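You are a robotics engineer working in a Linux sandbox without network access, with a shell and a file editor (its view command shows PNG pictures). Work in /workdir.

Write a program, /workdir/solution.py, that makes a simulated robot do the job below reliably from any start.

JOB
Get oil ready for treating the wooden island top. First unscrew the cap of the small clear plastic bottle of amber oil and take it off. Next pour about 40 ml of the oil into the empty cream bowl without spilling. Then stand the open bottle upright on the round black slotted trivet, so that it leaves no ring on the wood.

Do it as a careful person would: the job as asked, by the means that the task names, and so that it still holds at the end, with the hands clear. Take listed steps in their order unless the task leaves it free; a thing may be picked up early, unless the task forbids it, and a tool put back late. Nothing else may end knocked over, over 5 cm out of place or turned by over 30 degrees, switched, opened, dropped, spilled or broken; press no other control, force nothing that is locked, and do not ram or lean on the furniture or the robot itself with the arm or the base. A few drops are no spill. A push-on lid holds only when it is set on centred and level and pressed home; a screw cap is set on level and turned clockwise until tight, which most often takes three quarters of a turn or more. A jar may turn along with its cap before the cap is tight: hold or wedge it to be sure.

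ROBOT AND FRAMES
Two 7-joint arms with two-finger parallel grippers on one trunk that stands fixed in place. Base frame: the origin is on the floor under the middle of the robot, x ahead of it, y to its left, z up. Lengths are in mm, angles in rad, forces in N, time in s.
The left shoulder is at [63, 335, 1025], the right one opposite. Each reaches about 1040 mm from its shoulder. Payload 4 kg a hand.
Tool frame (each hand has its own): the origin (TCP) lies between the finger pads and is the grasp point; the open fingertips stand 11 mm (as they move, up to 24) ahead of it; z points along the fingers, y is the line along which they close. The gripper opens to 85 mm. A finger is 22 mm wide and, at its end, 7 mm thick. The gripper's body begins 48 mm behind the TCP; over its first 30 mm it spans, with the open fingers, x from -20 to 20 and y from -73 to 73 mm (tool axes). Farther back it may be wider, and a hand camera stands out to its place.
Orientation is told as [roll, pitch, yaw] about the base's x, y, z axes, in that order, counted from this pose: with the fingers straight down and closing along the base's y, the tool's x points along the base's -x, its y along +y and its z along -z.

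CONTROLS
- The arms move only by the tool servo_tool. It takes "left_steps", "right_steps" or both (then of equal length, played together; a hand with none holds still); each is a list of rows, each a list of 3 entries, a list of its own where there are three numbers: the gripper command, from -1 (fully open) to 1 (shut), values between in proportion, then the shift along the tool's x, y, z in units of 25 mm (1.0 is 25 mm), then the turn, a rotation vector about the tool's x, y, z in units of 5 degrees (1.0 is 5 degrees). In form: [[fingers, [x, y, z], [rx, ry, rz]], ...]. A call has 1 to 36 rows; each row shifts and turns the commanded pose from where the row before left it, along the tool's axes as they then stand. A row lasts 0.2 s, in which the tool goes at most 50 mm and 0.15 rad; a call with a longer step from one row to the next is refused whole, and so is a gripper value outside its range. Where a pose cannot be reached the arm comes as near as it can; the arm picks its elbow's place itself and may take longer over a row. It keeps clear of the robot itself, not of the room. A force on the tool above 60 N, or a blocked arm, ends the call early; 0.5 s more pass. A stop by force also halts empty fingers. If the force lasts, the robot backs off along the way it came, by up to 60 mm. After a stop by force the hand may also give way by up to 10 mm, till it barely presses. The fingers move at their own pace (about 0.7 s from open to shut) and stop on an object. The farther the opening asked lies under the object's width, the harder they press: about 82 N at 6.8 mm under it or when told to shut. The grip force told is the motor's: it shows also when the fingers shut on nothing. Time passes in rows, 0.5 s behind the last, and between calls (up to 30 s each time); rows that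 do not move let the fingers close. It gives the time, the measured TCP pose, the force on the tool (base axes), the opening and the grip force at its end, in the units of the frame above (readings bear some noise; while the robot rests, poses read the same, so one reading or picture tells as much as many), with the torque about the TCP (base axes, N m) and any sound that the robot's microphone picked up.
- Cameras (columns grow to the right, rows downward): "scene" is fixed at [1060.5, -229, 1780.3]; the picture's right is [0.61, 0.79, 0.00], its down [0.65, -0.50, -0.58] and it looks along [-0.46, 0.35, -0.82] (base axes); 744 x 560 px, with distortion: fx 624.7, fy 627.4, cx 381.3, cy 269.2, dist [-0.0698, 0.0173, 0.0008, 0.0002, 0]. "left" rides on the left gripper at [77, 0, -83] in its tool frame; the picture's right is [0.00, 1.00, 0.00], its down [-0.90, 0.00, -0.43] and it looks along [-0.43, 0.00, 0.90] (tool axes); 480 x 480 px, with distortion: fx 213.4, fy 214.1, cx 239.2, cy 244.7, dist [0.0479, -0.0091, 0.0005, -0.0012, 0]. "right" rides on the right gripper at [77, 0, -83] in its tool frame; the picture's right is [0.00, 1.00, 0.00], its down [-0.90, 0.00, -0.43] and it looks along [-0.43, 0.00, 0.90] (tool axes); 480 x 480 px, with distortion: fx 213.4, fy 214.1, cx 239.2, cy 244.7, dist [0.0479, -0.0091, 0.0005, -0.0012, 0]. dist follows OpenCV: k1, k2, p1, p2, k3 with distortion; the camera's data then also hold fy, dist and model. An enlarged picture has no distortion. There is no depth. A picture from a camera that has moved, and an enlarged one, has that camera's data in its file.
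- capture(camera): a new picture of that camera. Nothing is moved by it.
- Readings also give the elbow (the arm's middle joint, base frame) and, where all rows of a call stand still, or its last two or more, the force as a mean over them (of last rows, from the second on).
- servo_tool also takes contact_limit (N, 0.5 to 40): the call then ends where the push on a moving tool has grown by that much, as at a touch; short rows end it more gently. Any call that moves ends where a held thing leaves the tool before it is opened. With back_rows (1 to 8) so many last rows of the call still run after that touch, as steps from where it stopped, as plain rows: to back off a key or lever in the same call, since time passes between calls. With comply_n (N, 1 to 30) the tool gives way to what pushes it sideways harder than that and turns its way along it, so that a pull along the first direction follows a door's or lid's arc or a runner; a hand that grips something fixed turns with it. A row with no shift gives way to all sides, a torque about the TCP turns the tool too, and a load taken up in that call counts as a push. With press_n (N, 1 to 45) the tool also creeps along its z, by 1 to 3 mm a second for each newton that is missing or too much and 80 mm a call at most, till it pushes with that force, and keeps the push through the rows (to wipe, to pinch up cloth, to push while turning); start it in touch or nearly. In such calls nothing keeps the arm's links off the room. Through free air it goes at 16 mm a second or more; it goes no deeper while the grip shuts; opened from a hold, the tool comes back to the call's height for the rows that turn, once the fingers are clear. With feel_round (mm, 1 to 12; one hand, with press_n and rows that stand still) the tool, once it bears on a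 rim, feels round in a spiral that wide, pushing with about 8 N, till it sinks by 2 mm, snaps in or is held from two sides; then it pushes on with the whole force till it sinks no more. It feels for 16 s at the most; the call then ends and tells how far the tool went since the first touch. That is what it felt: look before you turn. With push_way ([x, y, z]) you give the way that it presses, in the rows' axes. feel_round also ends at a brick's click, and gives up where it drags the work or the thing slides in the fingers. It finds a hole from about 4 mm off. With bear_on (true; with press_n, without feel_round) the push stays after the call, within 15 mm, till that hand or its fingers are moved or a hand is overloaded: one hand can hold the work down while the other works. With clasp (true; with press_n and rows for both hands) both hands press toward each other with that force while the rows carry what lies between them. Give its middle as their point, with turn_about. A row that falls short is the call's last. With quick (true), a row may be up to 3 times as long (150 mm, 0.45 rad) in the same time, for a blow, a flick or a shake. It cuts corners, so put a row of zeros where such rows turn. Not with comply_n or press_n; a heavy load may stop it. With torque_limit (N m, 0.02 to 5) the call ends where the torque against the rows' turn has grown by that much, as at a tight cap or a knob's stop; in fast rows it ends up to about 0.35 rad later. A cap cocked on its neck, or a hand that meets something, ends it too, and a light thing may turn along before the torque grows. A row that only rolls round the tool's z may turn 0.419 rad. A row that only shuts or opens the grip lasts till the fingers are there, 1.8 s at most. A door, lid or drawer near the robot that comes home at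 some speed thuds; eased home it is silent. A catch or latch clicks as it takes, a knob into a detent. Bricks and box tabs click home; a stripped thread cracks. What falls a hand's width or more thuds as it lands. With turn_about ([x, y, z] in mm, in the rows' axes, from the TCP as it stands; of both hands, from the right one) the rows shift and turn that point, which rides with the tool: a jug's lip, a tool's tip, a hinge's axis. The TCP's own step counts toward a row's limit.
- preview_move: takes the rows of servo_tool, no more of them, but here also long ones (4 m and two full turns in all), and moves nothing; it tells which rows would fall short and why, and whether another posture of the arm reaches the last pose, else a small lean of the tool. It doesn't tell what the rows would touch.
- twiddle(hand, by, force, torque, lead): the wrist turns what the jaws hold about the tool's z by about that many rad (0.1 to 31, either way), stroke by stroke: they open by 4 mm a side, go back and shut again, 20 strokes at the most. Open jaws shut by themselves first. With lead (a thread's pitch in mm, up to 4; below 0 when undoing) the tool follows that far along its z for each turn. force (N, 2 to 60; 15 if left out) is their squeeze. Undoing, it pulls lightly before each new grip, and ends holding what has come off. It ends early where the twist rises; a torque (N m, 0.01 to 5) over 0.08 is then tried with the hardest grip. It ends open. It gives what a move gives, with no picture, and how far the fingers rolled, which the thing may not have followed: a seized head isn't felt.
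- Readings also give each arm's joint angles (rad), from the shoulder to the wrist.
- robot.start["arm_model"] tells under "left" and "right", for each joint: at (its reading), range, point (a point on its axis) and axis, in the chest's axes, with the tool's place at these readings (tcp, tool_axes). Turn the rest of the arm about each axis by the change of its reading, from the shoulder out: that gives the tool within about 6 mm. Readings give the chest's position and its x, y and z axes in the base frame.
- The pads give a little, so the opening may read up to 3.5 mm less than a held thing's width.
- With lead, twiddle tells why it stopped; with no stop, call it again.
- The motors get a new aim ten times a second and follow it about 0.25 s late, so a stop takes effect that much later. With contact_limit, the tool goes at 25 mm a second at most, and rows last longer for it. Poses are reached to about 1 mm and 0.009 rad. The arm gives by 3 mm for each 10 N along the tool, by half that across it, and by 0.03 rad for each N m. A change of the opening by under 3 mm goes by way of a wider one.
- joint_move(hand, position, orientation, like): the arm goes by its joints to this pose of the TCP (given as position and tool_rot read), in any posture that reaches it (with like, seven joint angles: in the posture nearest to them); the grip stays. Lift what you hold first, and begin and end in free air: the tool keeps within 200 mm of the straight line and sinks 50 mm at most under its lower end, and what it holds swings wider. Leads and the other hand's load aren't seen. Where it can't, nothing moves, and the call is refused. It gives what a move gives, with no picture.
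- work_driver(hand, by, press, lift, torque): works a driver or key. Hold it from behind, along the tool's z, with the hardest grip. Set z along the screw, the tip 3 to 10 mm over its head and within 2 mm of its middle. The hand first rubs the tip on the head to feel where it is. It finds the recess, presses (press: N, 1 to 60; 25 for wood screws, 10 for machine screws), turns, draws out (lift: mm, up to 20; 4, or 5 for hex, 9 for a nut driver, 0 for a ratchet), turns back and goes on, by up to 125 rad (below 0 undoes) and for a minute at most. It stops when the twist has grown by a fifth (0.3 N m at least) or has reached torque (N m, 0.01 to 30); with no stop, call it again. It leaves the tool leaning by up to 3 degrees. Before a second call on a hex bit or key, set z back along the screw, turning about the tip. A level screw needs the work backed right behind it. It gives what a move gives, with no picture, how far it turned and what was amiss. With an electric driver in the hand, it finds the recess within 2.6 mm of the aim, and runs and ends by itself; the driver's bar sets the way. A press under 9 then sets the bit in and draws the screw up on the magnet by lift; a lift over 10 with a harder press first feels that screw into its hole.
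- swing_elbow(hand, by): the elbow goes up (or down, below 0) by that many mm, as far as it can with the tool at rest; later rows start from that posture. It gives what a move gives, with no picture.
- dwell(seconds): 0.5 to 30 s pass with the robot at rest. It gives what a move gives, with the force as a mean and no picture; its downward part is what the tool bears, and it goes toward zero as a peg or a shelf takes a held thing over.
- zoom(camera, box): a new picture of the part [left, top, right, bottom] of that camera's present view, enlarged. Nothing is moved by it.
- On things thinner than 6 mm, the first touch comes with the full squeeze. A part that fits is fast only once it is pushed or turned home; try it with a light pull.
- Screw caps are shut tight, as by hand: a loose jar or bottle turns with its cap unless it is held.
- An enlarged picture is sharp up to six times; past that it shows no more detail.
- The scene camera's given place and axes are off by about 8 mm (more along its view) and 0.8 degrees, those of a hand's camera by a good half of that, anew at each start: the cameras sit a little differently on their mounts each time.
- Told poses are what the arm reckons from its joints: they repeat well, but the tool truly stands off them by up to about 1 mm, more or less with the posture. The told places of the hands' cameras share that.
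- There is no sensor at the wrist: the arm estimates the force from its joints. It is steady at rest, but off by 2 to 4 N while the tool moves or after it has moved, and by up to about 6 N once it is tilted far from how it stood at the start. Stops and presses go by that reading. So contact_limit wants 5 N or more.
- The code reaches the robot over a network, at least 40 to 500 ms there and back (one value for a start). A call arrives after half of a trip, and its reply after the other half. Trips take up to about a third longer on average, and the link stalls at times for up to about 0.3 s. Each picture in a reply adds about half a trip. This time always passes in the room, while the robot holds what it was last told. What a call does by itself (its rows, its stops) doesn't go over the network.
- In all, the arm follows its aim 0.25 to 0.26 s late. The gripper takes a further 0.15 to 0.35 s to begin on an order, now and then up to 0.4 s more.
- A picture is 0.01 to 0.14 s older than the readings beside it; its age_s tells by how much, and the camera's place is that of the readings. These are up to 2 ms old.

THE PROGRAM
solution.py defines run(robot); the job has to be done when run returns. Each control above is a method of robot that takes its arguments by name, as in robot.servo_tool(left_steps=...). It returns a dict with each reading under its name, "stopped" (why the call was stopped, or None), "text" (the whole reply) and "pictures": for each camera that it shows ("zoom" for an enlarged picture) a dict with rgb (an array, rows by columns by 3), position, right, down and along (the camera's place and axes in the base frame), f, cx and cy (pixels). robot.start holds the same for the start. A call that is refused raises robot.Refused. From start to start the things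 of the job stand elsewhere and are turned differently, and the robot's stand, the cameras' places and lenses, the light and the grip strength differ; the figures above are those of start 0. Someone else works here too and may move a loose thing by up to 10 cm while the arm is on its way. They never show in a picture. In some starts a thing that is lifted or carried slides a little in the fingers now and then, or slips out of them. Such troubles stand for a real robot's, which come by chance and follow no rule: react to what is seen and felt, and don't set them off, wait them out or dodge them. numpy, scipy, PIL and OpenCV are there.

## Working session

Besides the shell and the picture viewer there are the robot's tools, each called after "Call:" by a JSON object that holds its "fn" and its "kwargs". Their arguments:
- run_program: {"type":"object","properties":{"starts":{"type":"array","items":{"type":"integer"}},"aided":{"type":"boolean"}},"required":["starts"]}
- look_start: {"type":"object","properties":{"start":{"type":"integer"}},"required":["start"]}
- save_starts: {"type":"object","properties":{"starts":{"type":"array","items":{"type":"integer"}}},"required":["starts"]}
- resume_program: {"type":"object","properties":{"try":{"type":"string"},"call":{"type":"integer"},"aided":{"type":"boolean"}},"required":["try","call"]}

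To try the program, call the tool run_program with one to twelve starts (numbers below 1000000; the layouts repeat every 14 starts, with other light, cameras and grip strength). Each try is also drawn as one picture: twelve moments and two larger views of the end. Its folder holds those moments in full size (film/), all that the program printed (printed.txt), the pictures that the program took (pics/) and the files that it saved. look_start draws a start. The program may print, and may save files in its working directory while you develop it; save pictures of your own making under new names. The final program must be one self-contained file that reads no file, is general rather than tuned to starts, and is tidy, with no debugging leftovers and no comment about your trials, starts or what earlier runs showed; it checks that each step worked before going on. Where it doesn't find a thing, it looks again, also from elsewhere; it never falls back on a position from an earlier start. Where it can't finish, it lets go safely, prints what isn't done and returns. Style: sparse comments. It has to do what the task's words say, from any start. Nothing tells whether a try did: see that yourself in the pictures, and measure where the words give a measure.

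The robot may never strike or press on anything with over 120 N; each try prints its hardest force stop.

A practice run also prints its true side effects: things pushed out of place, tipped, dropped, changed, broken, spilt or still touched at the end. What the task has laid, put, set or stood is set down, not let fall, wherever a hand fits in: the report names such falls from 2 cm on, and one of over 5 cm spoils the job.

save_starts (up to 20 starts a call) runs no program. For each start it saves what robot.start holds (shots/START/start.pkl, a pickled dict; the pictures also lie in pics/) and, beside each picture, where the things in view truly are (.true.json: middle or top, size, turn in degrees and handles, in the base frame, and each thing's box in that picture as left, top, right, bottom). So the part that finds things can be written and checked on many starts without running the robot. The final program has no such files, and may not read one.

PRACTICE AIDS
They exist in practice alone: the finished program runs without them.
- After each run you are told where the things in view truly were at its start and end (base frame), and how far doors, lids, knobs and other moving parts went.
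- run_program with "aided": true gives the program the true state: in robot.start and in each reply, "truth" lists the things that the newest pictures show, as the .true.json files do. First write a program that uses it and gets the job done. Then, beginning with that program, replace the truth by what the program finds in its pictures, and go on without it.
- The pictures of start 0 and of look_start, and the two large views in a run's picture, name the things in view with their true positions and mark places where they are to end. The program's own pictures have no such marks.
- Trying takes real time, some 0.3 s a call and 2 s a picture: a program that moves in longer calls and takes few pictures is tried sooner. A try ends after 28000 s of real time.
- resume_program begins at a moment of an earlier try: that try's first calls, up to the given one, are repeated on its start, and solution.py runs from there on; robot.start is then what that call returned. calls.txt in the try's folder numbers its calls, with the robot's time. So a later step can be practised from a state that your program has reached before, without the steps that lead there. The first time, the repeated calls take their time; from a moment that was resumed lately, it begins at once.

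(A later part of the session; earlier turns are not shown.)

View /tmp/m0.png

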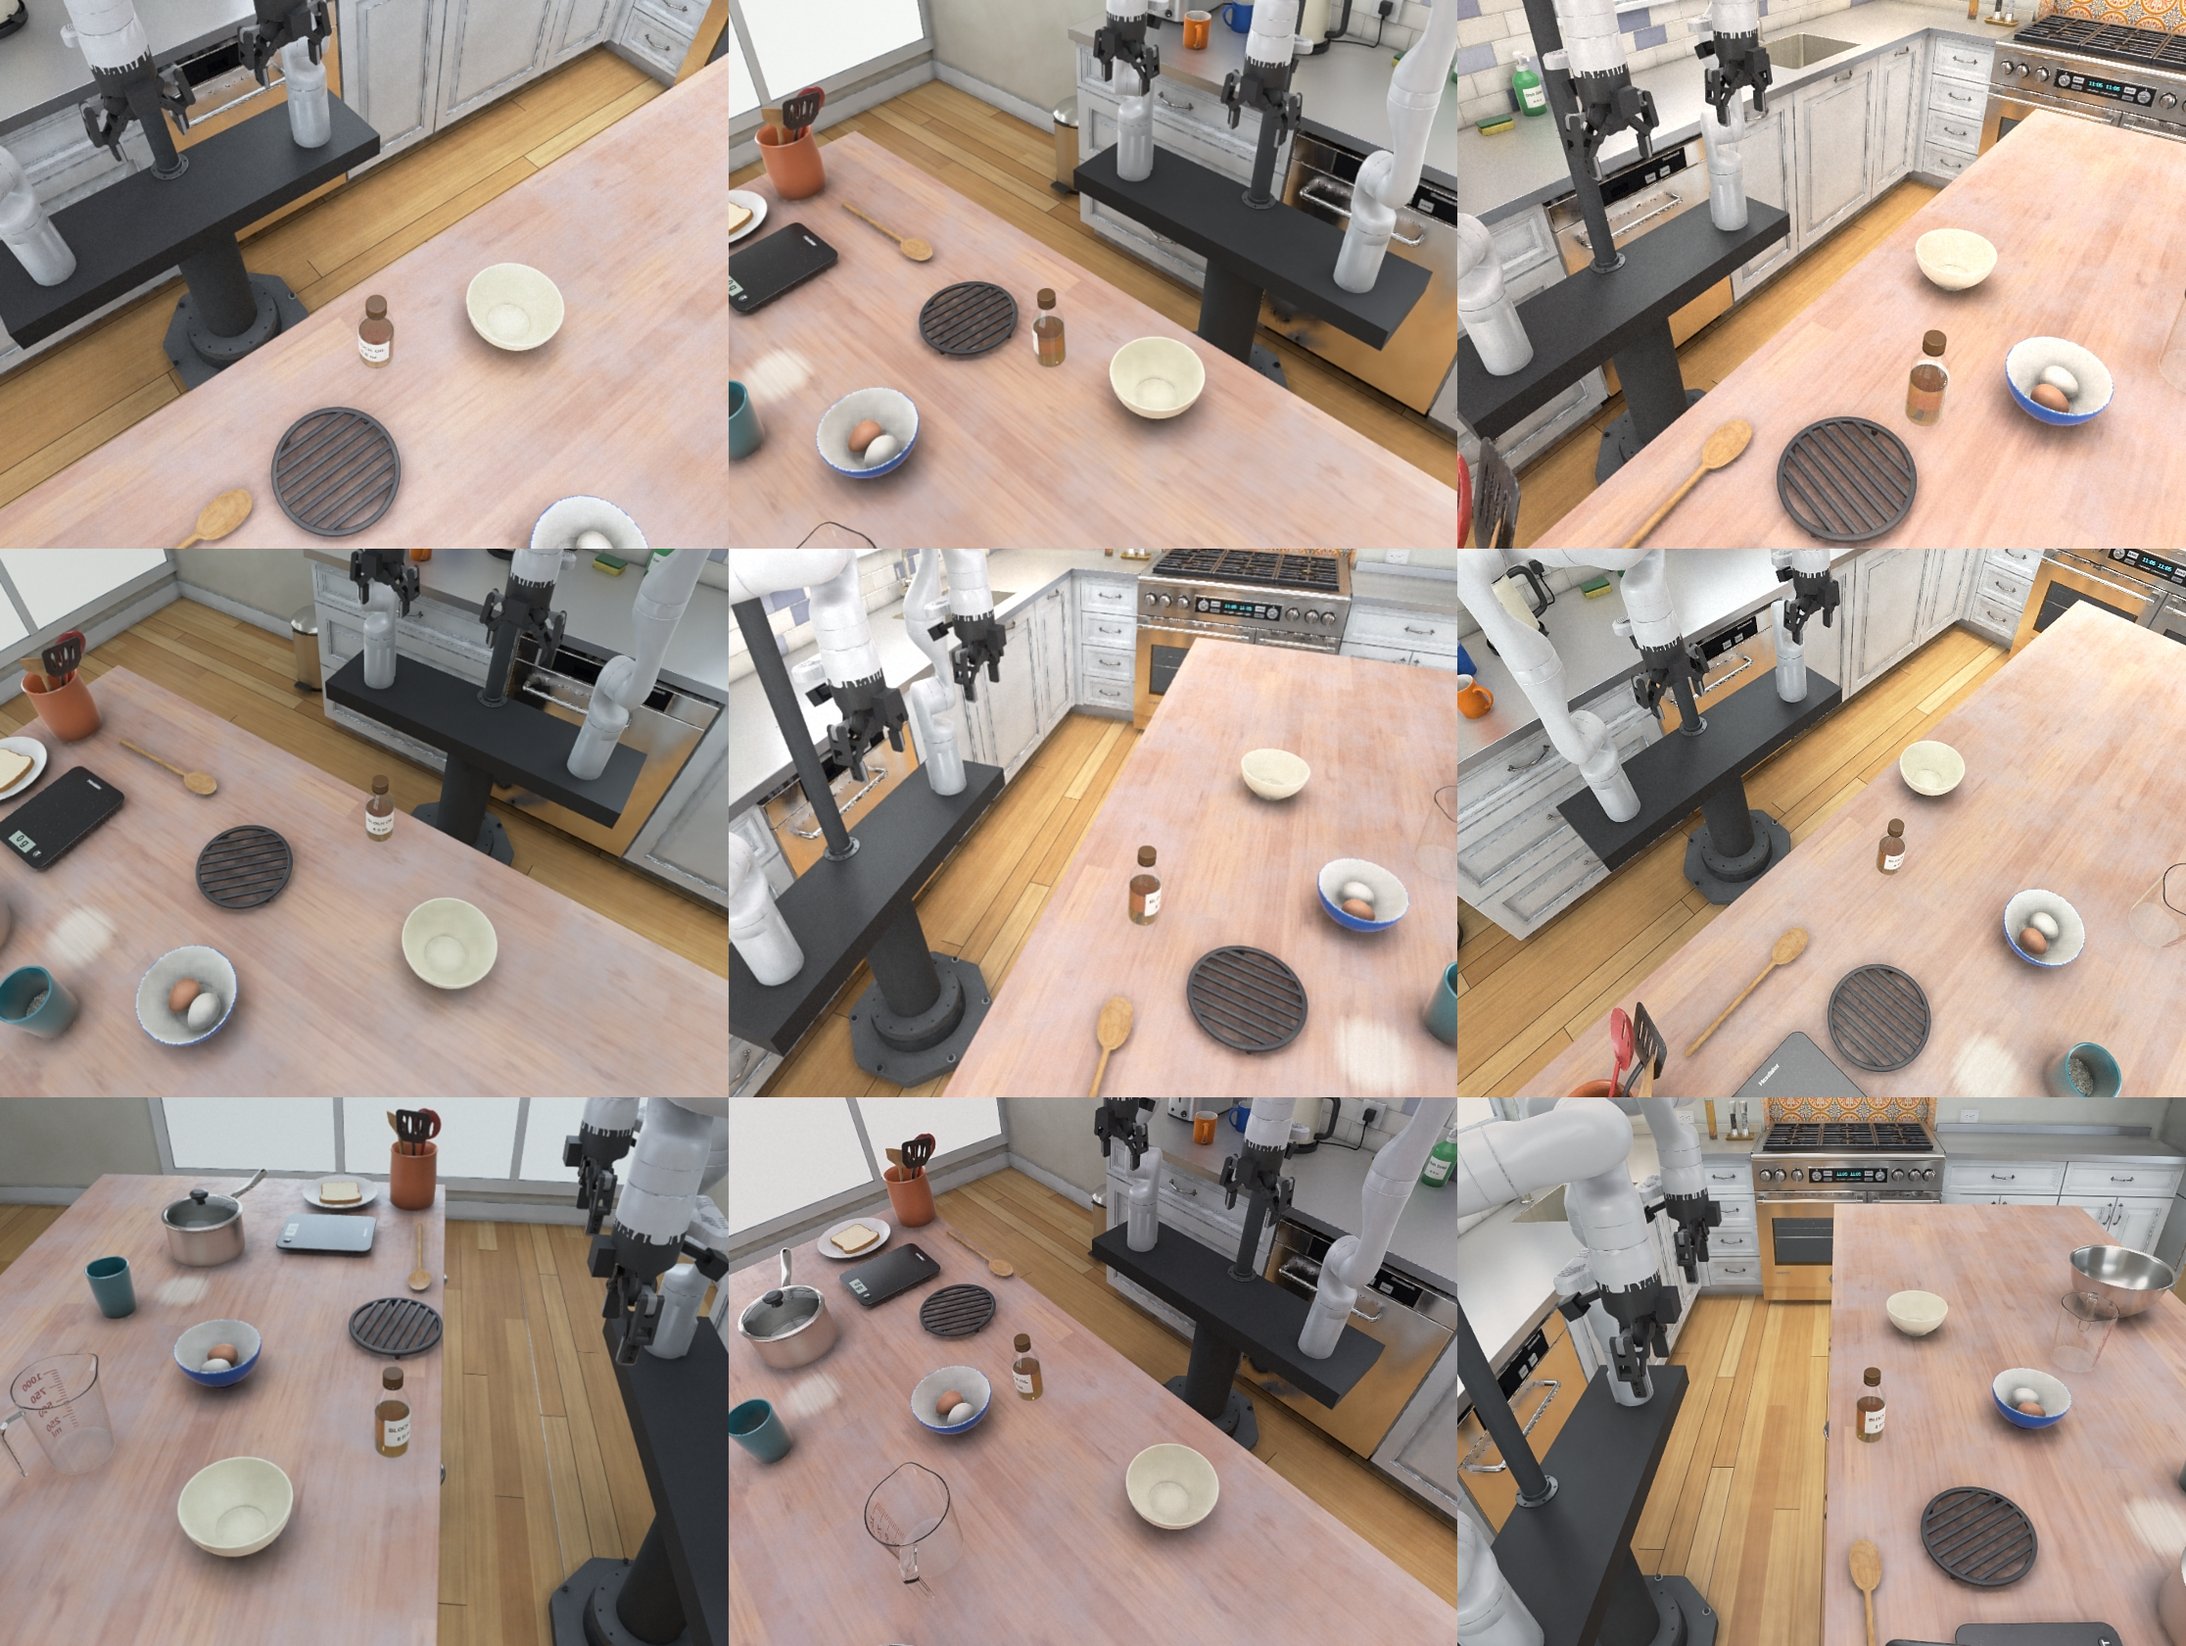

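View /tmp/m1.png

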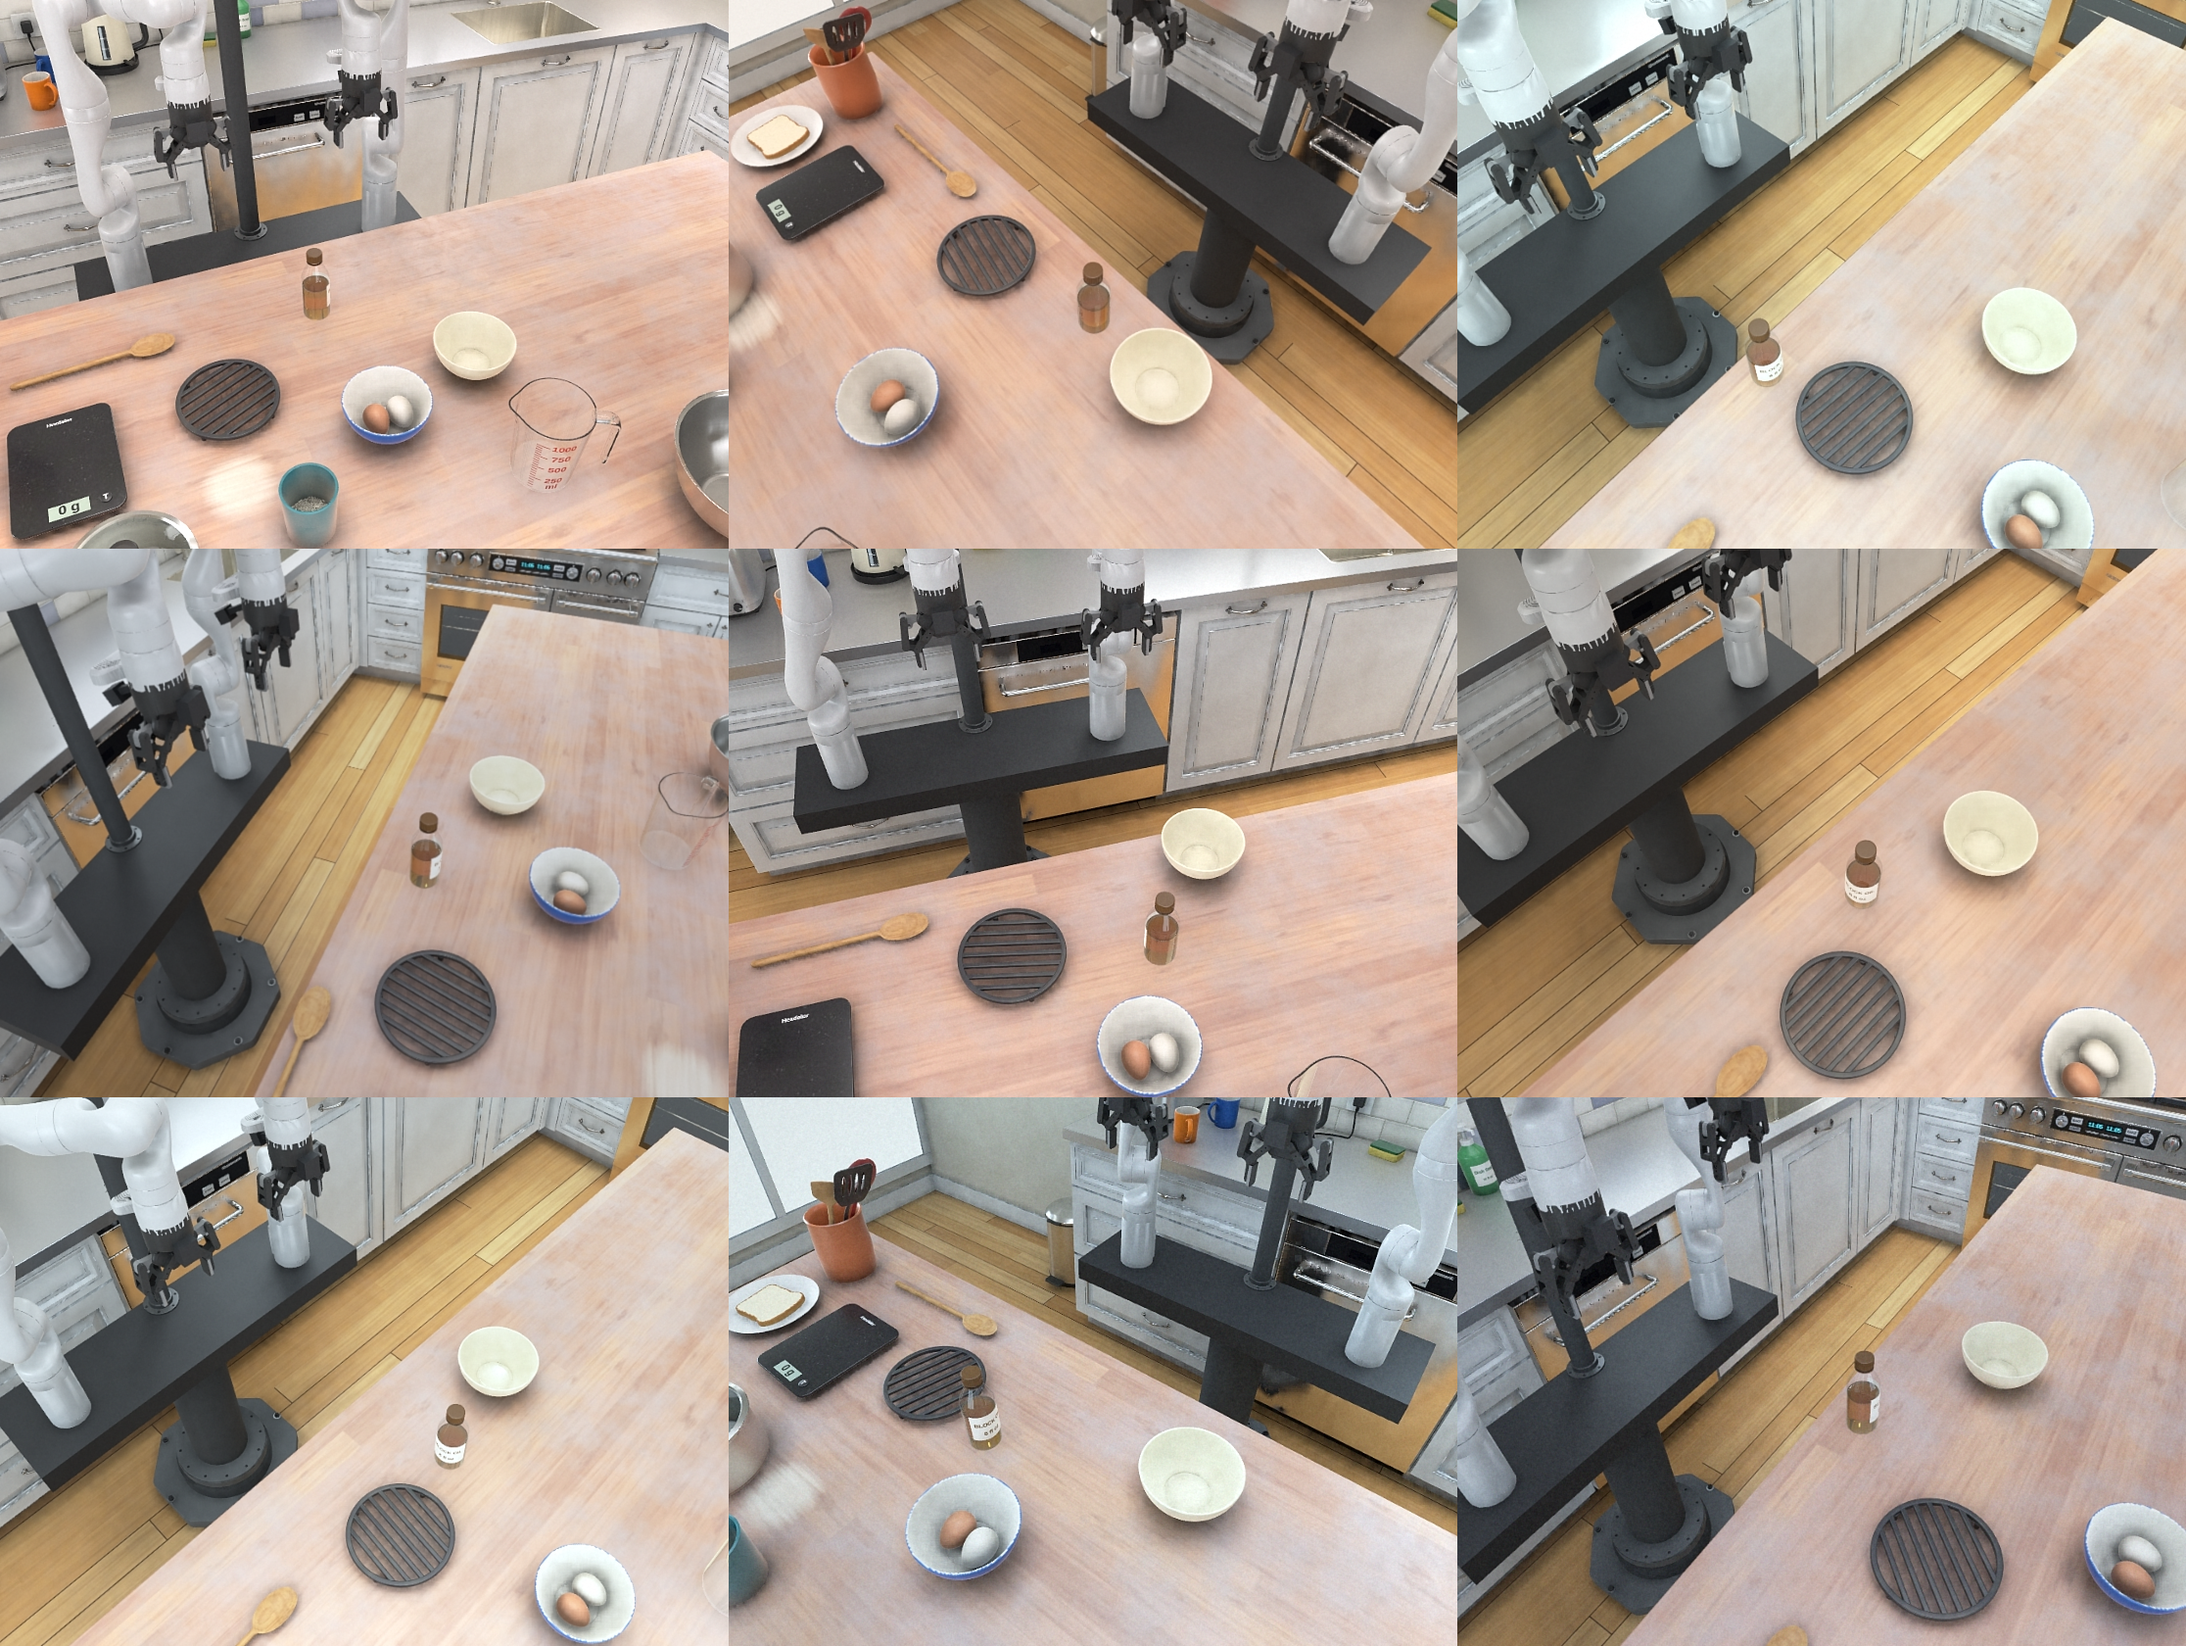

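```bash
mkdir -p /workdir/dev && cd /workdir/dev
cat > base.py <<'EOF'
import math
import numpy as np
from scipy.spatial.transform import Rotation

DOWN = np.diag([-1.0, 1.0, -1.0])
UP = np.array([0.0, 0.0, 1.0])

def unit(v):
    v = np.asarray(v, float)
    return v / np.linalg.norm(v)

def turn(axis, angle):
    x, y, z = axis
    k = np.array([[0, -z, y], [z, 0, -x], [-y, x, 0]], float)
    return np.eye(3) + math.sin(angle) * k + (1 - math.cos(angle)) * (k @ k)

def rotvec(r):
    return Rotation.from_matrix(r).as_rotvec()

def from_rpy(rpy):
    return Rotation.from_euler("xyz", rpy).as_matrix() @ DOWN

def to_rpy(r):
    import warnings
    with warnings.catch_warnings():
        warnings.simplefilter('ignore')
        return Rotation.from_matrix(r @ DOWN).as_euler("xyz").tolist()

def facing(heading, dip):
    """Tool axes with z toward the heading, dipped below level, and the camera on top."""
    z = np.array([math.cos(heading) * math.cos(dip), math.sin(heading) * math.cos(dip), -math.sin(dip)])
    y = np.array([math.sin(heading), -math.cos(heading), 0.0])
    return np.column_stack([np.cross(y, z), y, z])

class Chain:
    def __init__(self, model, chest, axes):
        axes = np.array(axes, float).T
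        self.at = np.array(model["at"])
        self.lo, self.hi = np.array(model["range"]).T
        self.points = np.array(model["point"]) @ axes.T + chest
        self.axes = np.array([unit(a) for a in model["axis"]]) @ axes.T
        self.tcp = axes @ model["tcp"] + chest
        self.rot = Rotation.from_matrix(axes @ np.array(model["tool_axes"]).T).as_matrix()

    def forward(self, q):
        r, t = np.eye(3), np.zeros(3)
        points, axes = [], []
        for p, a, d in zip(self.points, self.axes, q - self.at):
            points.append(r @ p + t)
            axes.append(r @ a)
            s = turn(a, d)
            t = t + r @ (p - s @ p)
            r = r @ s
        return r @ self.tcp + t, r @ self.rot, np.array(points), np.array(axes)

    def solve(self, p, r, q, iters=60, rest=None):
        q = np.array(q, float)
        for _ in range(iters):
            tp, tr, pts, axs = self.forward(q)
            e = np.r_[(p - tp) / 300, rotvec(r @ tr.T)]
            if np.abs(e).max() < 2e-3:
                return q
            j = np.vstack([np.cross(axs, tp - pts).T / 300, axs.T])
            dq = j.T @ np.linalg.solve(j @ j.T + 2e-3 * np.eye(6), e)
            q = np.clip(q + dq * min(1, 0.4 / np.abs(dq).max()), self.lo + 0.03, self.hi - 0.03)
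        return None
EOF
cat > k1.py <<'EOF'
import pickle, json
from base import *
np.set_printoptions(precision=2,suppress=True,linewidth=150)
s=pickle.load(open('../shots/0/start.pkl','rb'))
C={k:Chain(s['arm_model'][k],np.array(s['chest position']),s['chest axes']) for k in ('left','right')}
for k in C:
    p,r,pts,ax=C[k].forward(np.zeros(7)); print(k,p,'\n',r,'\n',pts,'\n',ax)
    q=np.array(s[k+'_joint angles']); print(C[k].forward(q)[:2])
for side,sy in (('right',-335),('left',335)):
  for b in [(705,40),(865,-81),(500,0),(560,0),(834,206)]:
    h=math.atan2(b[1]-sy,b[0]-63)
    R=facing(h,math.radians(12))
    c=C[side]
    q0=np.array([0,0.8,0,1.5,0,-0.6,0.]); 
    best=[]
    for j1 in (-h,h):
      for j7 in (-1.57,1.57):
        q0[0]=j1;q0[6]=j7
        q=c.solve(np.array([*b,975.]),R,q0)
        if q is not None: best.append(q)
    print(side,b,np.array(best))
EOF
python3 k1.py
```

```text
left [  60.22  328.33 2069.52] 
 [[-1. -0.  0.]
 [ 0. -1. -0.]
 [ 0. -0.  1.]] 
 [[  60.    329.8   896.5 ]
 [  59.98  335.17 1024.9 ]
 [  60.02  341.53 1235.25]
 [  60.05  335.14 1445.66]
 [  60.06  328.79 1654.02]
 [  60.09  328.63 1760.02]
 [  60.15  328.4  1927.42]] 
 [[ 0.  0. -1.]
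 [ 0.  1.  0.]
 [ 0. -0.  1.]
 [ 0.  1.  0.]
 [ 0.  0.  1.]
 [ 0.  1.  0.]
 [ 0. -0.  1.]]
(array([ 347.95,  143.35, 1194.08]), array([[-1.,  0.,  0.],
       [ 0.,  1.,  0.],
       [-0.,  0., -1.]]))
right [  59.9  -328.7  2069.53] 
 [[-1.  0. -0.]
 [-0. -1.  0.]
 [-0.  0.  1.]] 
 [[  60.   -330.2   896.5 ]
 [  60.01 -335.64 1024.9 ]
 [  59.97 -341.98 1235.24]
 [  59.97 -335.59 1445.65]
 [  59.95 -329.19 1654.06]
 [  59.93 -328.99 1760.03]
 [  59.92 -328.78 1927.53]] 
 [[ 0.  0.  1.]
 [-0.  1.  0.]
 [ 0. -0. -1.]
 [-0.  1. -0.]
 [ 0. -0. -1.]
 [-0.  1. -0.]
 [ 0. -0. -1.]]
(array([ 363.23,  -96.32, 1193.61]), array([[-1., -0.,  0.],
       [-0.,  1., -0.],
       [-0., -0., -1.]]))
right (705, 40) [[ 0.64  0.8   0.19  1.89  0.06 -0.9  -0.16]
 [ 0.    0.99 -0.81  1.86 -0.16 -0.94  0.74]
 [ 0.91  0.87  0.61  1.9   0.15 -0.93 -0.53]
 [ 0.11  0.91 -0.62  1.87 -0.11 -0.92  0.54]]
right (865, -81) [[ 0.53  0.95  0.41  1.52  0.14 -0.68 -0.43]
 [-0.12  1.1  -0.78  1.49 -0.2  -0.71  0.82]
 [ 0.64  1.    0.62  1.53  0.2  -0.7  -0.65]
 [-0.05  1.04 -0.62  1.49 -0.16 -0.69  0.64]]
right (500, 0) [[ 0.03  0.9  -0.85  2.5  -0.12 -1.45  0.64]
 [ 0.22  0.77 -0.56  2.5  -0.07 -1.42  0.39]]
right (560, 0) [[ 0.64  0.68  0.1   2.36  0.04 -1.26 -0.07]
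 [-0.01  0.9  -0.83  2.34 -0.12 -1.3   0.64]
 [ 0.98  0.74  0.56  2.37  0.13 -1.28 -0.39]
 [ 0.15  0.78 -0.58  2.35 -0.07 -1.27  0.41]]
right (834, 206) [[ 0.65  1.11  0.11  1.05  0.09 -0.38 -0.17]
 [ 0.32  1.23 -0.74  1.03 -0.32 -0.44  0.97]
 [ 0.84  1.15  0.57  1.06  0.31 -0.43 -0.79]
 [ 0.37  1.19 -0.58  1.03 -0.26 -0.41  0.76]]
left (705, 40) [[ 0.82  0.83  0.6   2.02  0.14 -1.01 -0.49]
 [-0.    0.87 -0.61  1.99 -0.1  -1.    0.5 ]
 [ 0.6   0.76  0.27  2.02  0.08 -0.99 -0.22]
 [-0.11  0.95 -0.8   1.99 -0.14 -1.02  0.69]]
left (865, -81) [[ 0.76  1.09  0.6   1.26  0.26 -0.54 -0.73]
 [ 0.19  1.13 -0.61  1.23 -0.21 -0.53  0.71]
 [ 0.59  1.03  0.25  1.25  0.13 -0.5  -0.32]
 [ 0.11  1.19 -0.79  1.22 -0.26 -0.56  0.94]]
left (500, 0) [[ 0.22  0.77 -0.56  2.5  -0.07 -1.42  0.39]
 [ 0.03  0.9  -0.85  2.5  -0.12 -1.45  0.64]]
left (560, 0) [[ 0.98  0.74  0.56  2.38  0.13 -1.29 -0.39]
 [ 0.15  0.78 -0.58  2.35 -0.07 -1.27  0.41]
 [ 0.64  0.68  0.1   2.36  0.04 -1.26 -0.07]
 [-0.01  0.9  -0.83  2.34 -0.12 -1.3   0.64]]
left (834, 206) [[ 0.54  0.92  0.61  1.75  0.17 -0.84 -0.57]
 [-0.23  0.96 -0.62  1.72 -0.13 -0.83  0.58]
 [ 0.47  0.89  0.51  1.75  0.15 -0.83 -0.48]
 [-0.28  0.99 -0.71  1.72 -0.15 -0.84  0.67]]
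```

```bash
cd /workdir/dev && cat > rig.py <<'EOF'
from base import *
np.set_printoptions(precision=3, suppress=True, linewidth=170)

def grip_for(width):
    return float(np.clip(1 - 2 * width / 85.0, -1, 1))

class Rig:
    def __init__(self, robot, verbose=True):
        self.robot = robot
        self.now = robot.start
        self.verbose = verbose
        self.grip = {s: grip_for(robot.start[s + '_width']) for s in ('left', 'right')}
    def call(self, name, **kw):
        r = getattr(self.robot, name)(**kw)
        self.now = {**self.now, **r}
        if self.verbose:
            print(name, 't', r.get('time'), 'stopped', r.get('stopped'), list(r.get('pictures', {})))
        return r
    def pose(self, s):
        return np.array(self.now[s + '_position'], float), from_rpy(self.now[s + '_tool_rot'])
    def show(self, s):
        n = self.now
        print('  ', s, n[s + '_position'], n[s + '_tool_rot'], 'F', n[s + '_force'], 'T', n[s + '_torque'], 'w', n[s + '_width'], n[s + '_grip_force'], 'q', n[s + '_joint angles'])
    def rows(self, s, poses, grip=None):
        p, r = self.pose(s)
        g = self.grip[s] if grip is None else grip
        self.grip[s] = g
        out = []
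        for p2, r2 in poses:
            out.append([g, (r.T @ (p2 - p) / 25).tolist(), (rotvec(r.T @ r2) / math.radians(5)).tolist()])
            p, r = p2, r2
        return out
    def line(self, s, p2, r2=None, step=25, astep=0.1):
        p, r = self.pose(s)
        r2 = r if r2 is None else r2
        p2 = np.array(p2, float)
        w = rotvec(r.T @ r2)
        n = max(1, math.ceil(np.linalg.norm(p2 - p) / step), math.ceil(np.linalg.norm(w) / astep))
        return [(p + (p2 - p) * k / n, r @ Rotation.from_rotvec(w * k / n).as_matrix()) for k in range(1, n + 1)]
    def play(self, s, poses, grip=None, **kw):
        rows = self.rows(s, poses, grip)
        for i in range(0, len(rows), 36):
            r = self.call('servo_tool', **{s + '_steps': rows[i:i + 36]}, **kw)
            if r['stopped']:
                break
        self.show(s)
        return r
    def go(self, s, p2, r2=None, step=25, astep=0.1, grip=None, **kw):
        return self.play(s, self.line(s, p2, r2, step, astep), grip, **kw)
    def fingers(self, s, width):
        self.grip[s] = grip_for(width)
        r = self.call('servo_tool', **{s + '_steps': [[self.grip[s], [0, 0, 0], [0, 0, 0]]]})
        self.show(s)
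        return r
    def jump(self, s, p, r, like=None):
        kw = {} if like is None else {'like': [float(v) for v in like]}
        r = self.call('joint_move', hand=s, position=[float(v) for v in p], orientation=to_rpy(r), **kw)
        self.show(s)
        return r
EOF
cat > ../solution.py <<'EOF'
import sys, os
sys.path.insert(0, '/workdir/dev')
from rig import *

def run(robot):
    print(os.getcwd())
    g = Rig(robot)
    tr = {t['name']: t for t in robot.start['truth']} if isinstance(robot.start['truth'], list) else robot.start['truth']
    print(tr)
    b = np.array([705, 40, 975.])
    h = math.atan2(b[1] + 335, b[0] - 63)
    R = facing(h, math.radians(12))
    flat = np.array([math.cos(h), math.sin(h), 0])
    r = g.jump('right', b - 130 * flat + 120 * UP, R, like=[h, 0.6, 0, 2.0, 0, -0.9, 0])
    print(r['text'])
    r = g.go('right', b - 110 * R[:, 2], R)
    print(r['text']); print(r.keys())
    g.go('right', b, R, step=15)
    g.fingers('right', 50)
    r = g.fingers('right', 47)
    g.go('right', b + 10 * UP, R, step=5)
    g.call('dwell', seconds=1); g.show('right')
    # unscrew place
    u = np.array([620, 60, 985.])
    g.go('right', u, R, step=15)
    RL = facing(math.atan2(u[1] - 335, u[0] - 63), math.pi / 2)
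    cap = u + (1058 - 975) * UP
    g.jump('left', cap + 70 * UP, RL, like=[0.45, 0.5, 0, 1.0, 0, 1.6, 0])
    g.go('left', cap + 40 * UP, RL)
    r = g.call('zoom', camera='left', box=[160, 160, 320, 320]); print(r['text'])
    print({k: v for k, v in r['pictures']['zoom'].items() if k != 'rgb'})
    g.go('left', cap + 5 * UP, RL, step=10, grip=grip_for(50))
    r = g.call('twiddle', hand='left', by=-12, force=40, torque=2.0, lead=-3)
    print(r['text'])
    r = g.call('capture', camera='right'); print(r['text'])
    r = g.call('capture', camera='left')
EOF
```

```text
(no output)
```

Call:
{"fn": "run_program", "kwargs": {"starts": [0], "aided": true}}

```text
start 0: the program crashed; ended at 22 s after 9 calls; force stops 0; side effects: block oil is still touched; picture: runs/002_start0/film.png
truly, at the start (base frame, mm): block oil bottle middle [705.0, 40.0, 989.0], turned 25.0 degrees; prep bowl middle [792.0, 242.0, 949.0], turned 68.0 degrees; trivet top [817.0, -116.0, 933.0], turned -90.0 degrees; lid middle [705.0, 40.0, 1058.0], turned 25.0 degrees
truly, at the end (base frame, mm): block oil bottle middle [621.0, 60.0, 999.0], turned 25.0 degrees; prep bowl middle [792.0, 242.0, 949.0], turned 68.0 degrees; trivet top [817.0, -116.0, 933.0], turned -90.0 degrees; lid middle [620.0, 60.0, 1069.0], turned 25.0 degrees; trivet middle [817.0, -116.0, 924.0], turned -90.0 degrees; gadget drawer middle [806.0, 146.0, 769.0], slid to 0.0 (shut 0.0, open 470.0)
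truly, parts that move: gadget drawer slides from 0 (shut) to 470 (open) mm: 0 at the start, 0 to 0 on the way, 0 at the end
t_keys(['stopped', 'text', 'time', 'left_position', 'left_tool_rot', 'left_force', 'left_torque', 'left_width', 'left_grip_force', 'left_joint angles', 'left_elbow', 'right_position', 'right_tool_rot', 'right_force', 'right_torque', 'right_width', 'right_grip_force', 'right_joint angles', 'right_elbow', "right joints allow a turn about the tool's z of", 'chest position', 'chest axes', 'truth', 'pictures'])
servo_tool t 12.4 stopped None []
   right [704.8, 40.0, 973.9] [-0.021, 1.354, -2.634] F [-0.6, -1.3, 1.0] T [0.03, 0.18, -0.31] w 85.3 0.2 q [0.398, 0.803, -0.169, 1.876, -0.016, -0.887, 0.127]
servo_tool t 14.6 stopped None []
   right [705.4, 39.5, 974.5] [-0.012, 1.356, -2.623] F [-2.3, -2.7, 2.2] T [-0.09, 0.21, -0.4] w 53.3 23.7 q [0.396, 0.801, -0.168, 1.876, -0.014, -0.885, 0.127]
servo_tool t 16.5 stopped None []
   right [705.1, 39.9, 974.4] [-0.003, 1.356, -2.615] F [-2.9, -1.7, 1.7] T [-0.04, 0.16, -0.47] w 53.3 49.8 q [0.398, 0.801, -0.168, 1.878, -0.014, -0.887, 0.129]
servo_tool t 18.0 stopped None []
   right [704.8, 39.5, 985.2] [-0.021, 1.36, -2.641] F [-2.2, -2.1, -0.7] T [0.02, -0.03, -0.47] w 53.3 49.8 q [0.403, 0.78, -0.168, 1.878, -0.033, -0.871, 0.131]
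dwell t 19.9 stopped None []
   right [704.9, 39.5, 985.1] [-0.021, 1.36, -2.641] F [-2.7, -2.1, -0.9] T [0.03, -0.05, -0.46] w 53.3 50.0 q [0.403, 0.78, -0.168, 1.878, -0.031, -0.873, 0.131]
servo_tool t 21.9 stopped None []
   right [619.6, 60.3, 984.7] [0.015, 1.365, -2.593] F [-2.2, -0.4, -2.2] T [0.21, 0.02, -0.41] w 53.3 49.4 q [0.538, 0.723, -0.18, 2.082, -0.187, -1.044, 0.187]
Traceback (most recent call last):
  File "solution.py", line 28, in run
    g.jump('left', cap + 70 * UP, RL, like=[0.45, 0.5, 0, 1.0, 0, 1.6, 0])
    ~~~~~~^^^^^^^^^^^^^^^^^^^^^^^^^^^^^^^^^^^^^^^^^^^^^^^^^^^^^^^^^^^^^^^^
  File "/workdir/dev/rig.py", line 57, in jump
    r = self.call('joint_move', hand=s, position=[float(v) for v in p], orientation=to_rpy(r), **kw)
  File "/workdir/dev/rig.py", line 14, in call
    r = getattr(self.robot, name)(**kw)
Refused: it found no way there; nothing moved
```

```bash
cd /workdir; ls runs/002_start0 runs/002_start0/*/; head -c 5000 runs/002_start0/printed.txt; cat runs/002_start0/calls.txt | cut -c1-200
```

```text
runs/002_start0:
calls.txt
film
film.png
pics
printed.txt
solution.py

runs/002_start0/film/:
00_0s.png
01_0s.png
02_8s.png
03_8s.png
04_8s.png
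05_15s.png
06_15s.png
07_20s.png
08_20s.png
09_20s.png
10_22s.png
11_22s.png

runs/002_start0/pics/:
000_left.json
000_left.png
000_right.json
000_right.png
000_scene.json
000_scene.png
/workdir/runs/002_start0
{'block oil bottle': {'name': 'block oil bottle', 'centre': [705.0, 40.0, 989.0], 'size': [54.0, 54.0, 148.0], 'yaw': 25.0, 'tilt': 0, 'foot_top_z': [915.0, 1063.0]}, 'prep bowl': {'name': 'prep bowl', 'centre': [792.0, 242.0, 949.0], 'size': [150.0, 148.0, 68.0], 'yaw': 68.0, 'tilt': 0, 'foot_top_z': [915.0, 983.0]}, 'trivet': {'name': 'trivet', 'top': [817.0, -116.0, 933.0], 'size': [122.0, 122.0], 'yaw': -90.0}, 'lid': {'name': 'lid', 'centre': [705.0, 40.0, 1058.0], 'size': [30.0, 30.0, 16.0], 'yaw': 25.0, 'tilt': 0, 'foot_top_z': [1050.0, 1066.0]}}
joint_move t 8.3 stopped None []
   right [592.9, -25.1, 1095.0] [0.016, 1.36, -2.596] F [-0.7, -0.7, -2.0] T [0.09, -0.2, -0.34] w 85.3 0.0 q [0.319, 0.349, -0.234, 2.218, -0.038, -0.778, 0.106]
time: 8.3
left_position: [348.2, 143.4, 1194.0]
left_tool_rot: [0.0, 0.0, 0.0]
left_force: [0.0, -2.1, -0.9]
left_torque: [0.23, -0.03, 0.01]
left_width: 85.3
left_grip_force: 0.1
left_joint angles: [0.51, 0.084, -0.07, 1.297, 0.007, 1.761, 2.564]
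left_elbow: [93.1, 318.0, 1443.9]
right_position: [592.9, -25.1, 1095.0]
right_tool_rot: [0.016, 1.36, -2.596]
right_force: [-0.7, -0.7, -2.0]
right_torque: [0.09, -0.2, -0.34]
right_width: 85.3
right_grip_force: 0.0
right_joint angles: [0.319, 0.349, -0.234, 2.218, -0.038, -0.778, 0.106]
right_elbow: [196.9, -290.9, 1420.9]
chest position: [-0.0, -0.2, 1024.9]
chest axes: [[1.0, 0.0, 0.0], [0.0, 1.0, 0.0], [0.0, 0.0, 1.0]]
servo_tool t 9.9 stopped None []
   right [611.8, -14.7, 998.1] [-0.002, 1.366, -2.613] F [0.4, 0.1, -1.0] T [0.07, -0.06, -0.32] w 85.3 0.0 q [0.37, 0.646, -0.183, 2.234, -0.01, -1.096, 0.115]
time: 9.9
left_position: [348.1, 143.4, 1194.0]
left_tool_rot: [0.0, 0.0, 0.0]
left_force: [0.5, -1.4, -1.4]
left_torque: [0.26, -0.06, 0.05]
left_width: 85.3
left_grip_force: 0.0
left_joint angles: [0.51, 0.084, -0.07, 1.297, 0.007, 1.761, 2.562]
left_elbow: [93.1, 318.0, 1443.9]
right_position: [611.8, -14.7, 998.1]
right_tool_rot: [-0.002, 1.366, -2.613]
right_force: [0.4, 0.1, -1.0]
right_torque: [0.07, -0.06, -0.32]
right_width: 85.3
right_grip_force: 0.0
right_joint angles: [0.37, 0.646, -0.183, 2.234, -0.01, -1.096, 0.115]
right_elbow: [297.0, -244.1, 1361.0]
right joints allow a turn about the tool's z of: [5.585, -5.76]
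chest position: [-0.0, -0.2, 1024.9]
chest axes: [[1.0, 0.0, 0.0], [0.0, 1.0, 0.0], [0.0, 0.0, 1.0]]
dict_keys(['stopped', 'text', 'time', 'left_position', 'left_tool_rot', 'left_force', 'left_torque', 'left_width', 'left_grip_force', 'left_joint angles', 'left_elbow', 'right_position', 'right_tool_rot', 'right_force', 'right_torque', 'right_width', 'right_grip_force', 'right_joint angles', 'right_elbow', "right joints allow a turn about the tool's z of", 'chest position', 'chest axes', 'truth', 'pictures'])
servo_tool t 12.4 stopped None []
   right [704.8, 40.0, 973.9] [-0.021, 1.354, -2.634] F [-0.6, -1.3, 1.0] T [0.03, 0.18, -0.31] w 85.3 0.2 q [0.398, 0.803, -0.169, 1.876, -0.016, -0.887, 0.127]
servo_tool t 14.6 stopped None []
   right [705.4, 39.5, 974.5] [-0.012, 1.356, -2.623] F [-2.3, -2.7, 2.2] T [-0.09, 0.21, -0.4] w 53.3 23.7 q [0.396, 0.801, -0.168, 1.876, -0.014, -0.885, 0.127]
servo_tool t 16.5 stopped None []
   right [705.1, 39.9, 974.4] [-0.003, 1.356, -2.615] F [-2.9, -1.7, 1.7] T [-0.04, 0.16, -0.47] w 53.3 49.8 q [0.398, 0.801, -0.168, 1.878, -0.014, -0.887, 0.129]
servo_tool t 18.0 stopped None []
   right [704.8, 39.5, 985.2] [-0.021, 1.36, -2.641] F [-2.2, -2.1, -0.7] T [0.02, -0.03, -0.47] w 53.3 49.8 q [0.403, 0.78, -0.168, 1.878, -0.033, -0.871, 0.131]
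dwell t 19.9 stopped None []
   right [704.9, 39.5, 985.1] [-0.021, 1.36, -2.641] F [-2.7, -2.1, -0.9] T [0.03, -0.05, -0.46] w 53.3 50.0 q [0.403, 0.78, -0.168, 1.878, -0.031, -0.873, 0.131]
servo_tool t 21.9 stopped None []
   right [619.6, 60.3, 984.7] [0.015, 1.365, -2.593] F [-2.2, -0.4, -2.2] T [0.21, 0.02, -0.41] w 53.3 49.4 q [0.538, 0.723, -0.18, 2.082, -0.187, -1.044, 0.187]
Traceback (most recent call last):
  File "solution.py", line 28, in run
    g.jump('left', cap + 70 * UP, RL, like=[0.45, 0.5, 0, 1.0, 0, 1.6, 0])
    ~~~~~~^^^^^^^^^^^^^^^^^^^^^^^^^^^^^^^^^^^^^^^^^^^^^^^^^^^^^^^^^^^^^^^^
  File "/workdir/dev/rig.py", line 57, in jump
    r = self.call('joint_move', hand=s, position=[float(v) for v in p], orientation=to_rpy(r), **kw)
  File "/workdir/dev/rig.py", line 14, in call
    r = getattr(self.robot, name)(**kw)
Refused: it found no way there; nothing moved
1 8.3 s joint_move
2 9.9 s servo_tool
3 12.4 s servo_tool
4 14.6 s servo_tool
5 16.5 s servo_tool
6 18.0 s servo_tool
7 19.9 s dwell
8 21.9 s servo_tool
```

View /workdir/runs/002_start0/film.png

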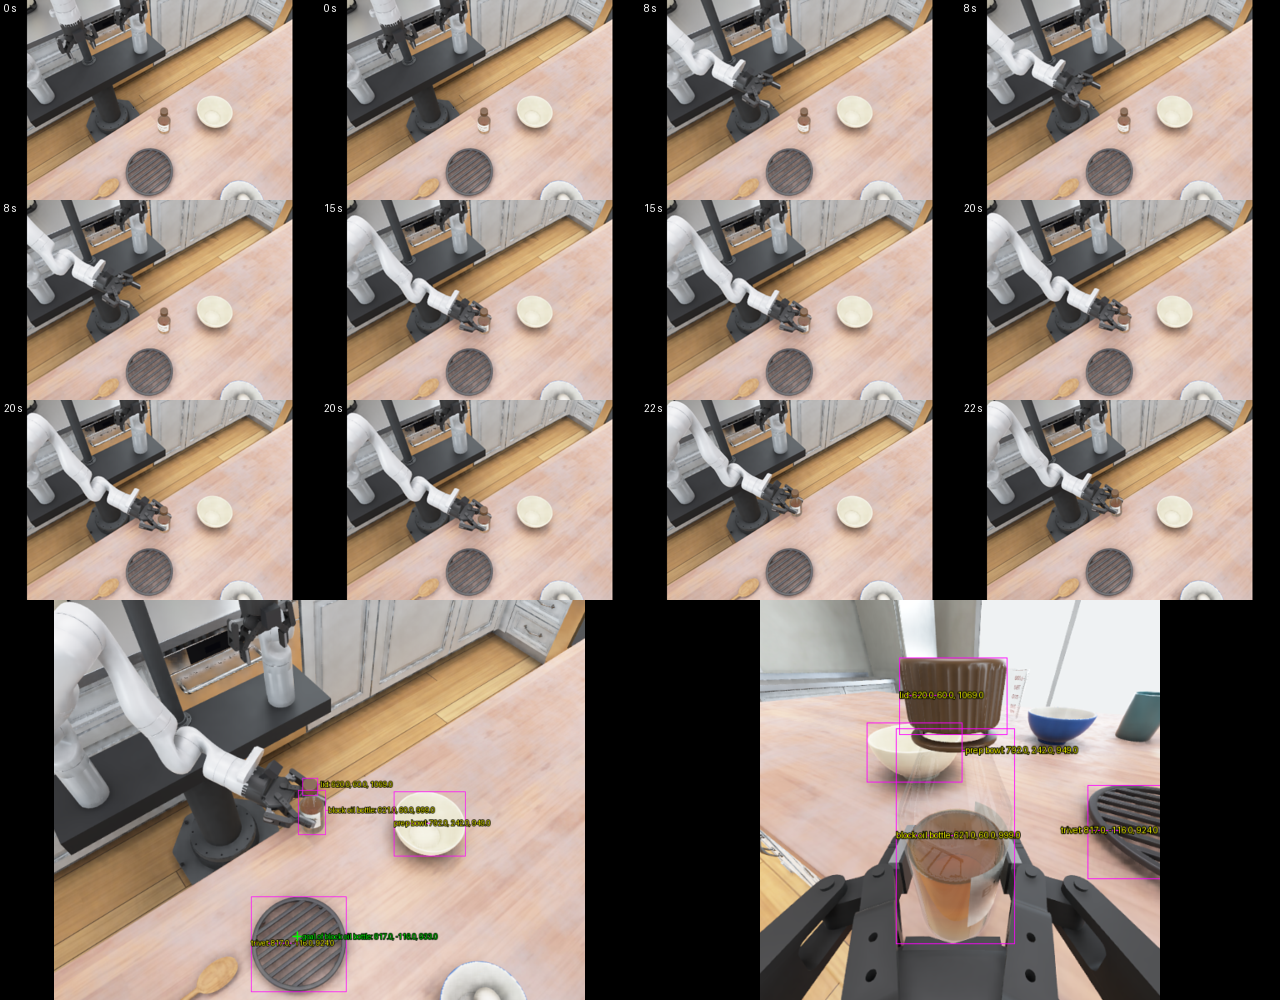

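```bash
cd /workdir/dev && cat > ../solution.py <<'EOF'
import sys, os
sys.path.insert(0, '/workdir/dev')
from rig import *

def run(robot):
    g = Rig(robot)
    b = np.array([705, 40, 970.])
    h = math.atan2(b[1] + 335, b[0] - 63)
    R = facing(h, math.radians(6))
    flat = np.array([math.cos(h), math.sin(h), 0])
    r = g.jump('right', b - 130 * flat + 120 * UP, R, like=[h, 0.6, 0, 2.0, 0, -0.9, 0])
    g.call('capture', camera='right')
    r = g.go('right', b - 110 * R[:, 2], R)
    g.call('capture', camera='right')
    g.go('right', b, R, step=15)
    g.call('capture', camera='right')
    r = g.fingers('right', 47)
    g.call('capture', camera='right')
    g.go('right', b + 80 * UP, R, step=10)
    u = np.array([650, 40, 1050.])
    to = unit([63 - u[0], 335 - u[1], 0])
    T = turn(np.cross(UP, to), math.radians(18))
    g.go('right', u, T @ R, step=15, astep=0.05)
    RL = T @ facing(math.atan2(u[1] - 335, u[0] - 63), math.pi / 2)
    ax = T @ UP
    cap = u + (1058 - 970) * ax
    g.jump('left', cap + 50 * ax, RL, like=[0.45, 0.5, 0, 1.0, 0, 1.6, 0])
    g.call('capture', camera='left')
    g.call('capture', camera='right')
    r = g.call('zoom', camera='left', box=[160, 160, 320, 320]); print(r['text'])
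    print({k: v for k, v in r['pictures']['zoom'].items() if k != 'rgb'}, r['pictures']['zoom']['rgb'].shape)
    g.go('left', cap + 8 * ax, RL, step=10, grip=grip_for(45))
    g.call('capture', camera='right')
    g.call('capture', camera='scene')
    r = g.call('twiddle', hand='left', by=-12, force=40, torque=2.0, lead=-3)
    print(r['text'])
    print([k for k in r if k not in robot.start])
    r = g.call('capture', camera='right')
    r = g.call('capture', camera='left')
    print(r['truth'])
EOF
cat > mont.py <<'EOF'
import sys, glob
from PIL import Image, ImageDraw
def mont(files, out, cols=4, w=480):
    ims=[Image.open(f).convert('RGB') for f in files]
    ims=[i.resize((w,int(i.height*w/i.width)),Image.LANCZOS) for i in ims]
    h=max(i.height for i in ims)
    rows=(len(ims)+cols-1)//cols
    W=Image.new('RGB',(w*min(cols,len(ims)),h*rows))
    for k,(i,f) in enumerate(zip(ims,files)):
        ImageDraw.Draw(i).text((3,3),f.split('/')[-1],fill=(255,0,255))
        W.paste(i,((k%cols)*w,(k//cols)*h))
    W.save(out)
if __name__=='__main__':
    mont(sys.argv[4:],sys.argv[1],int(sys.argv[2]),int(sys.argv[3]))
EOF
```

```text
(no output)
```

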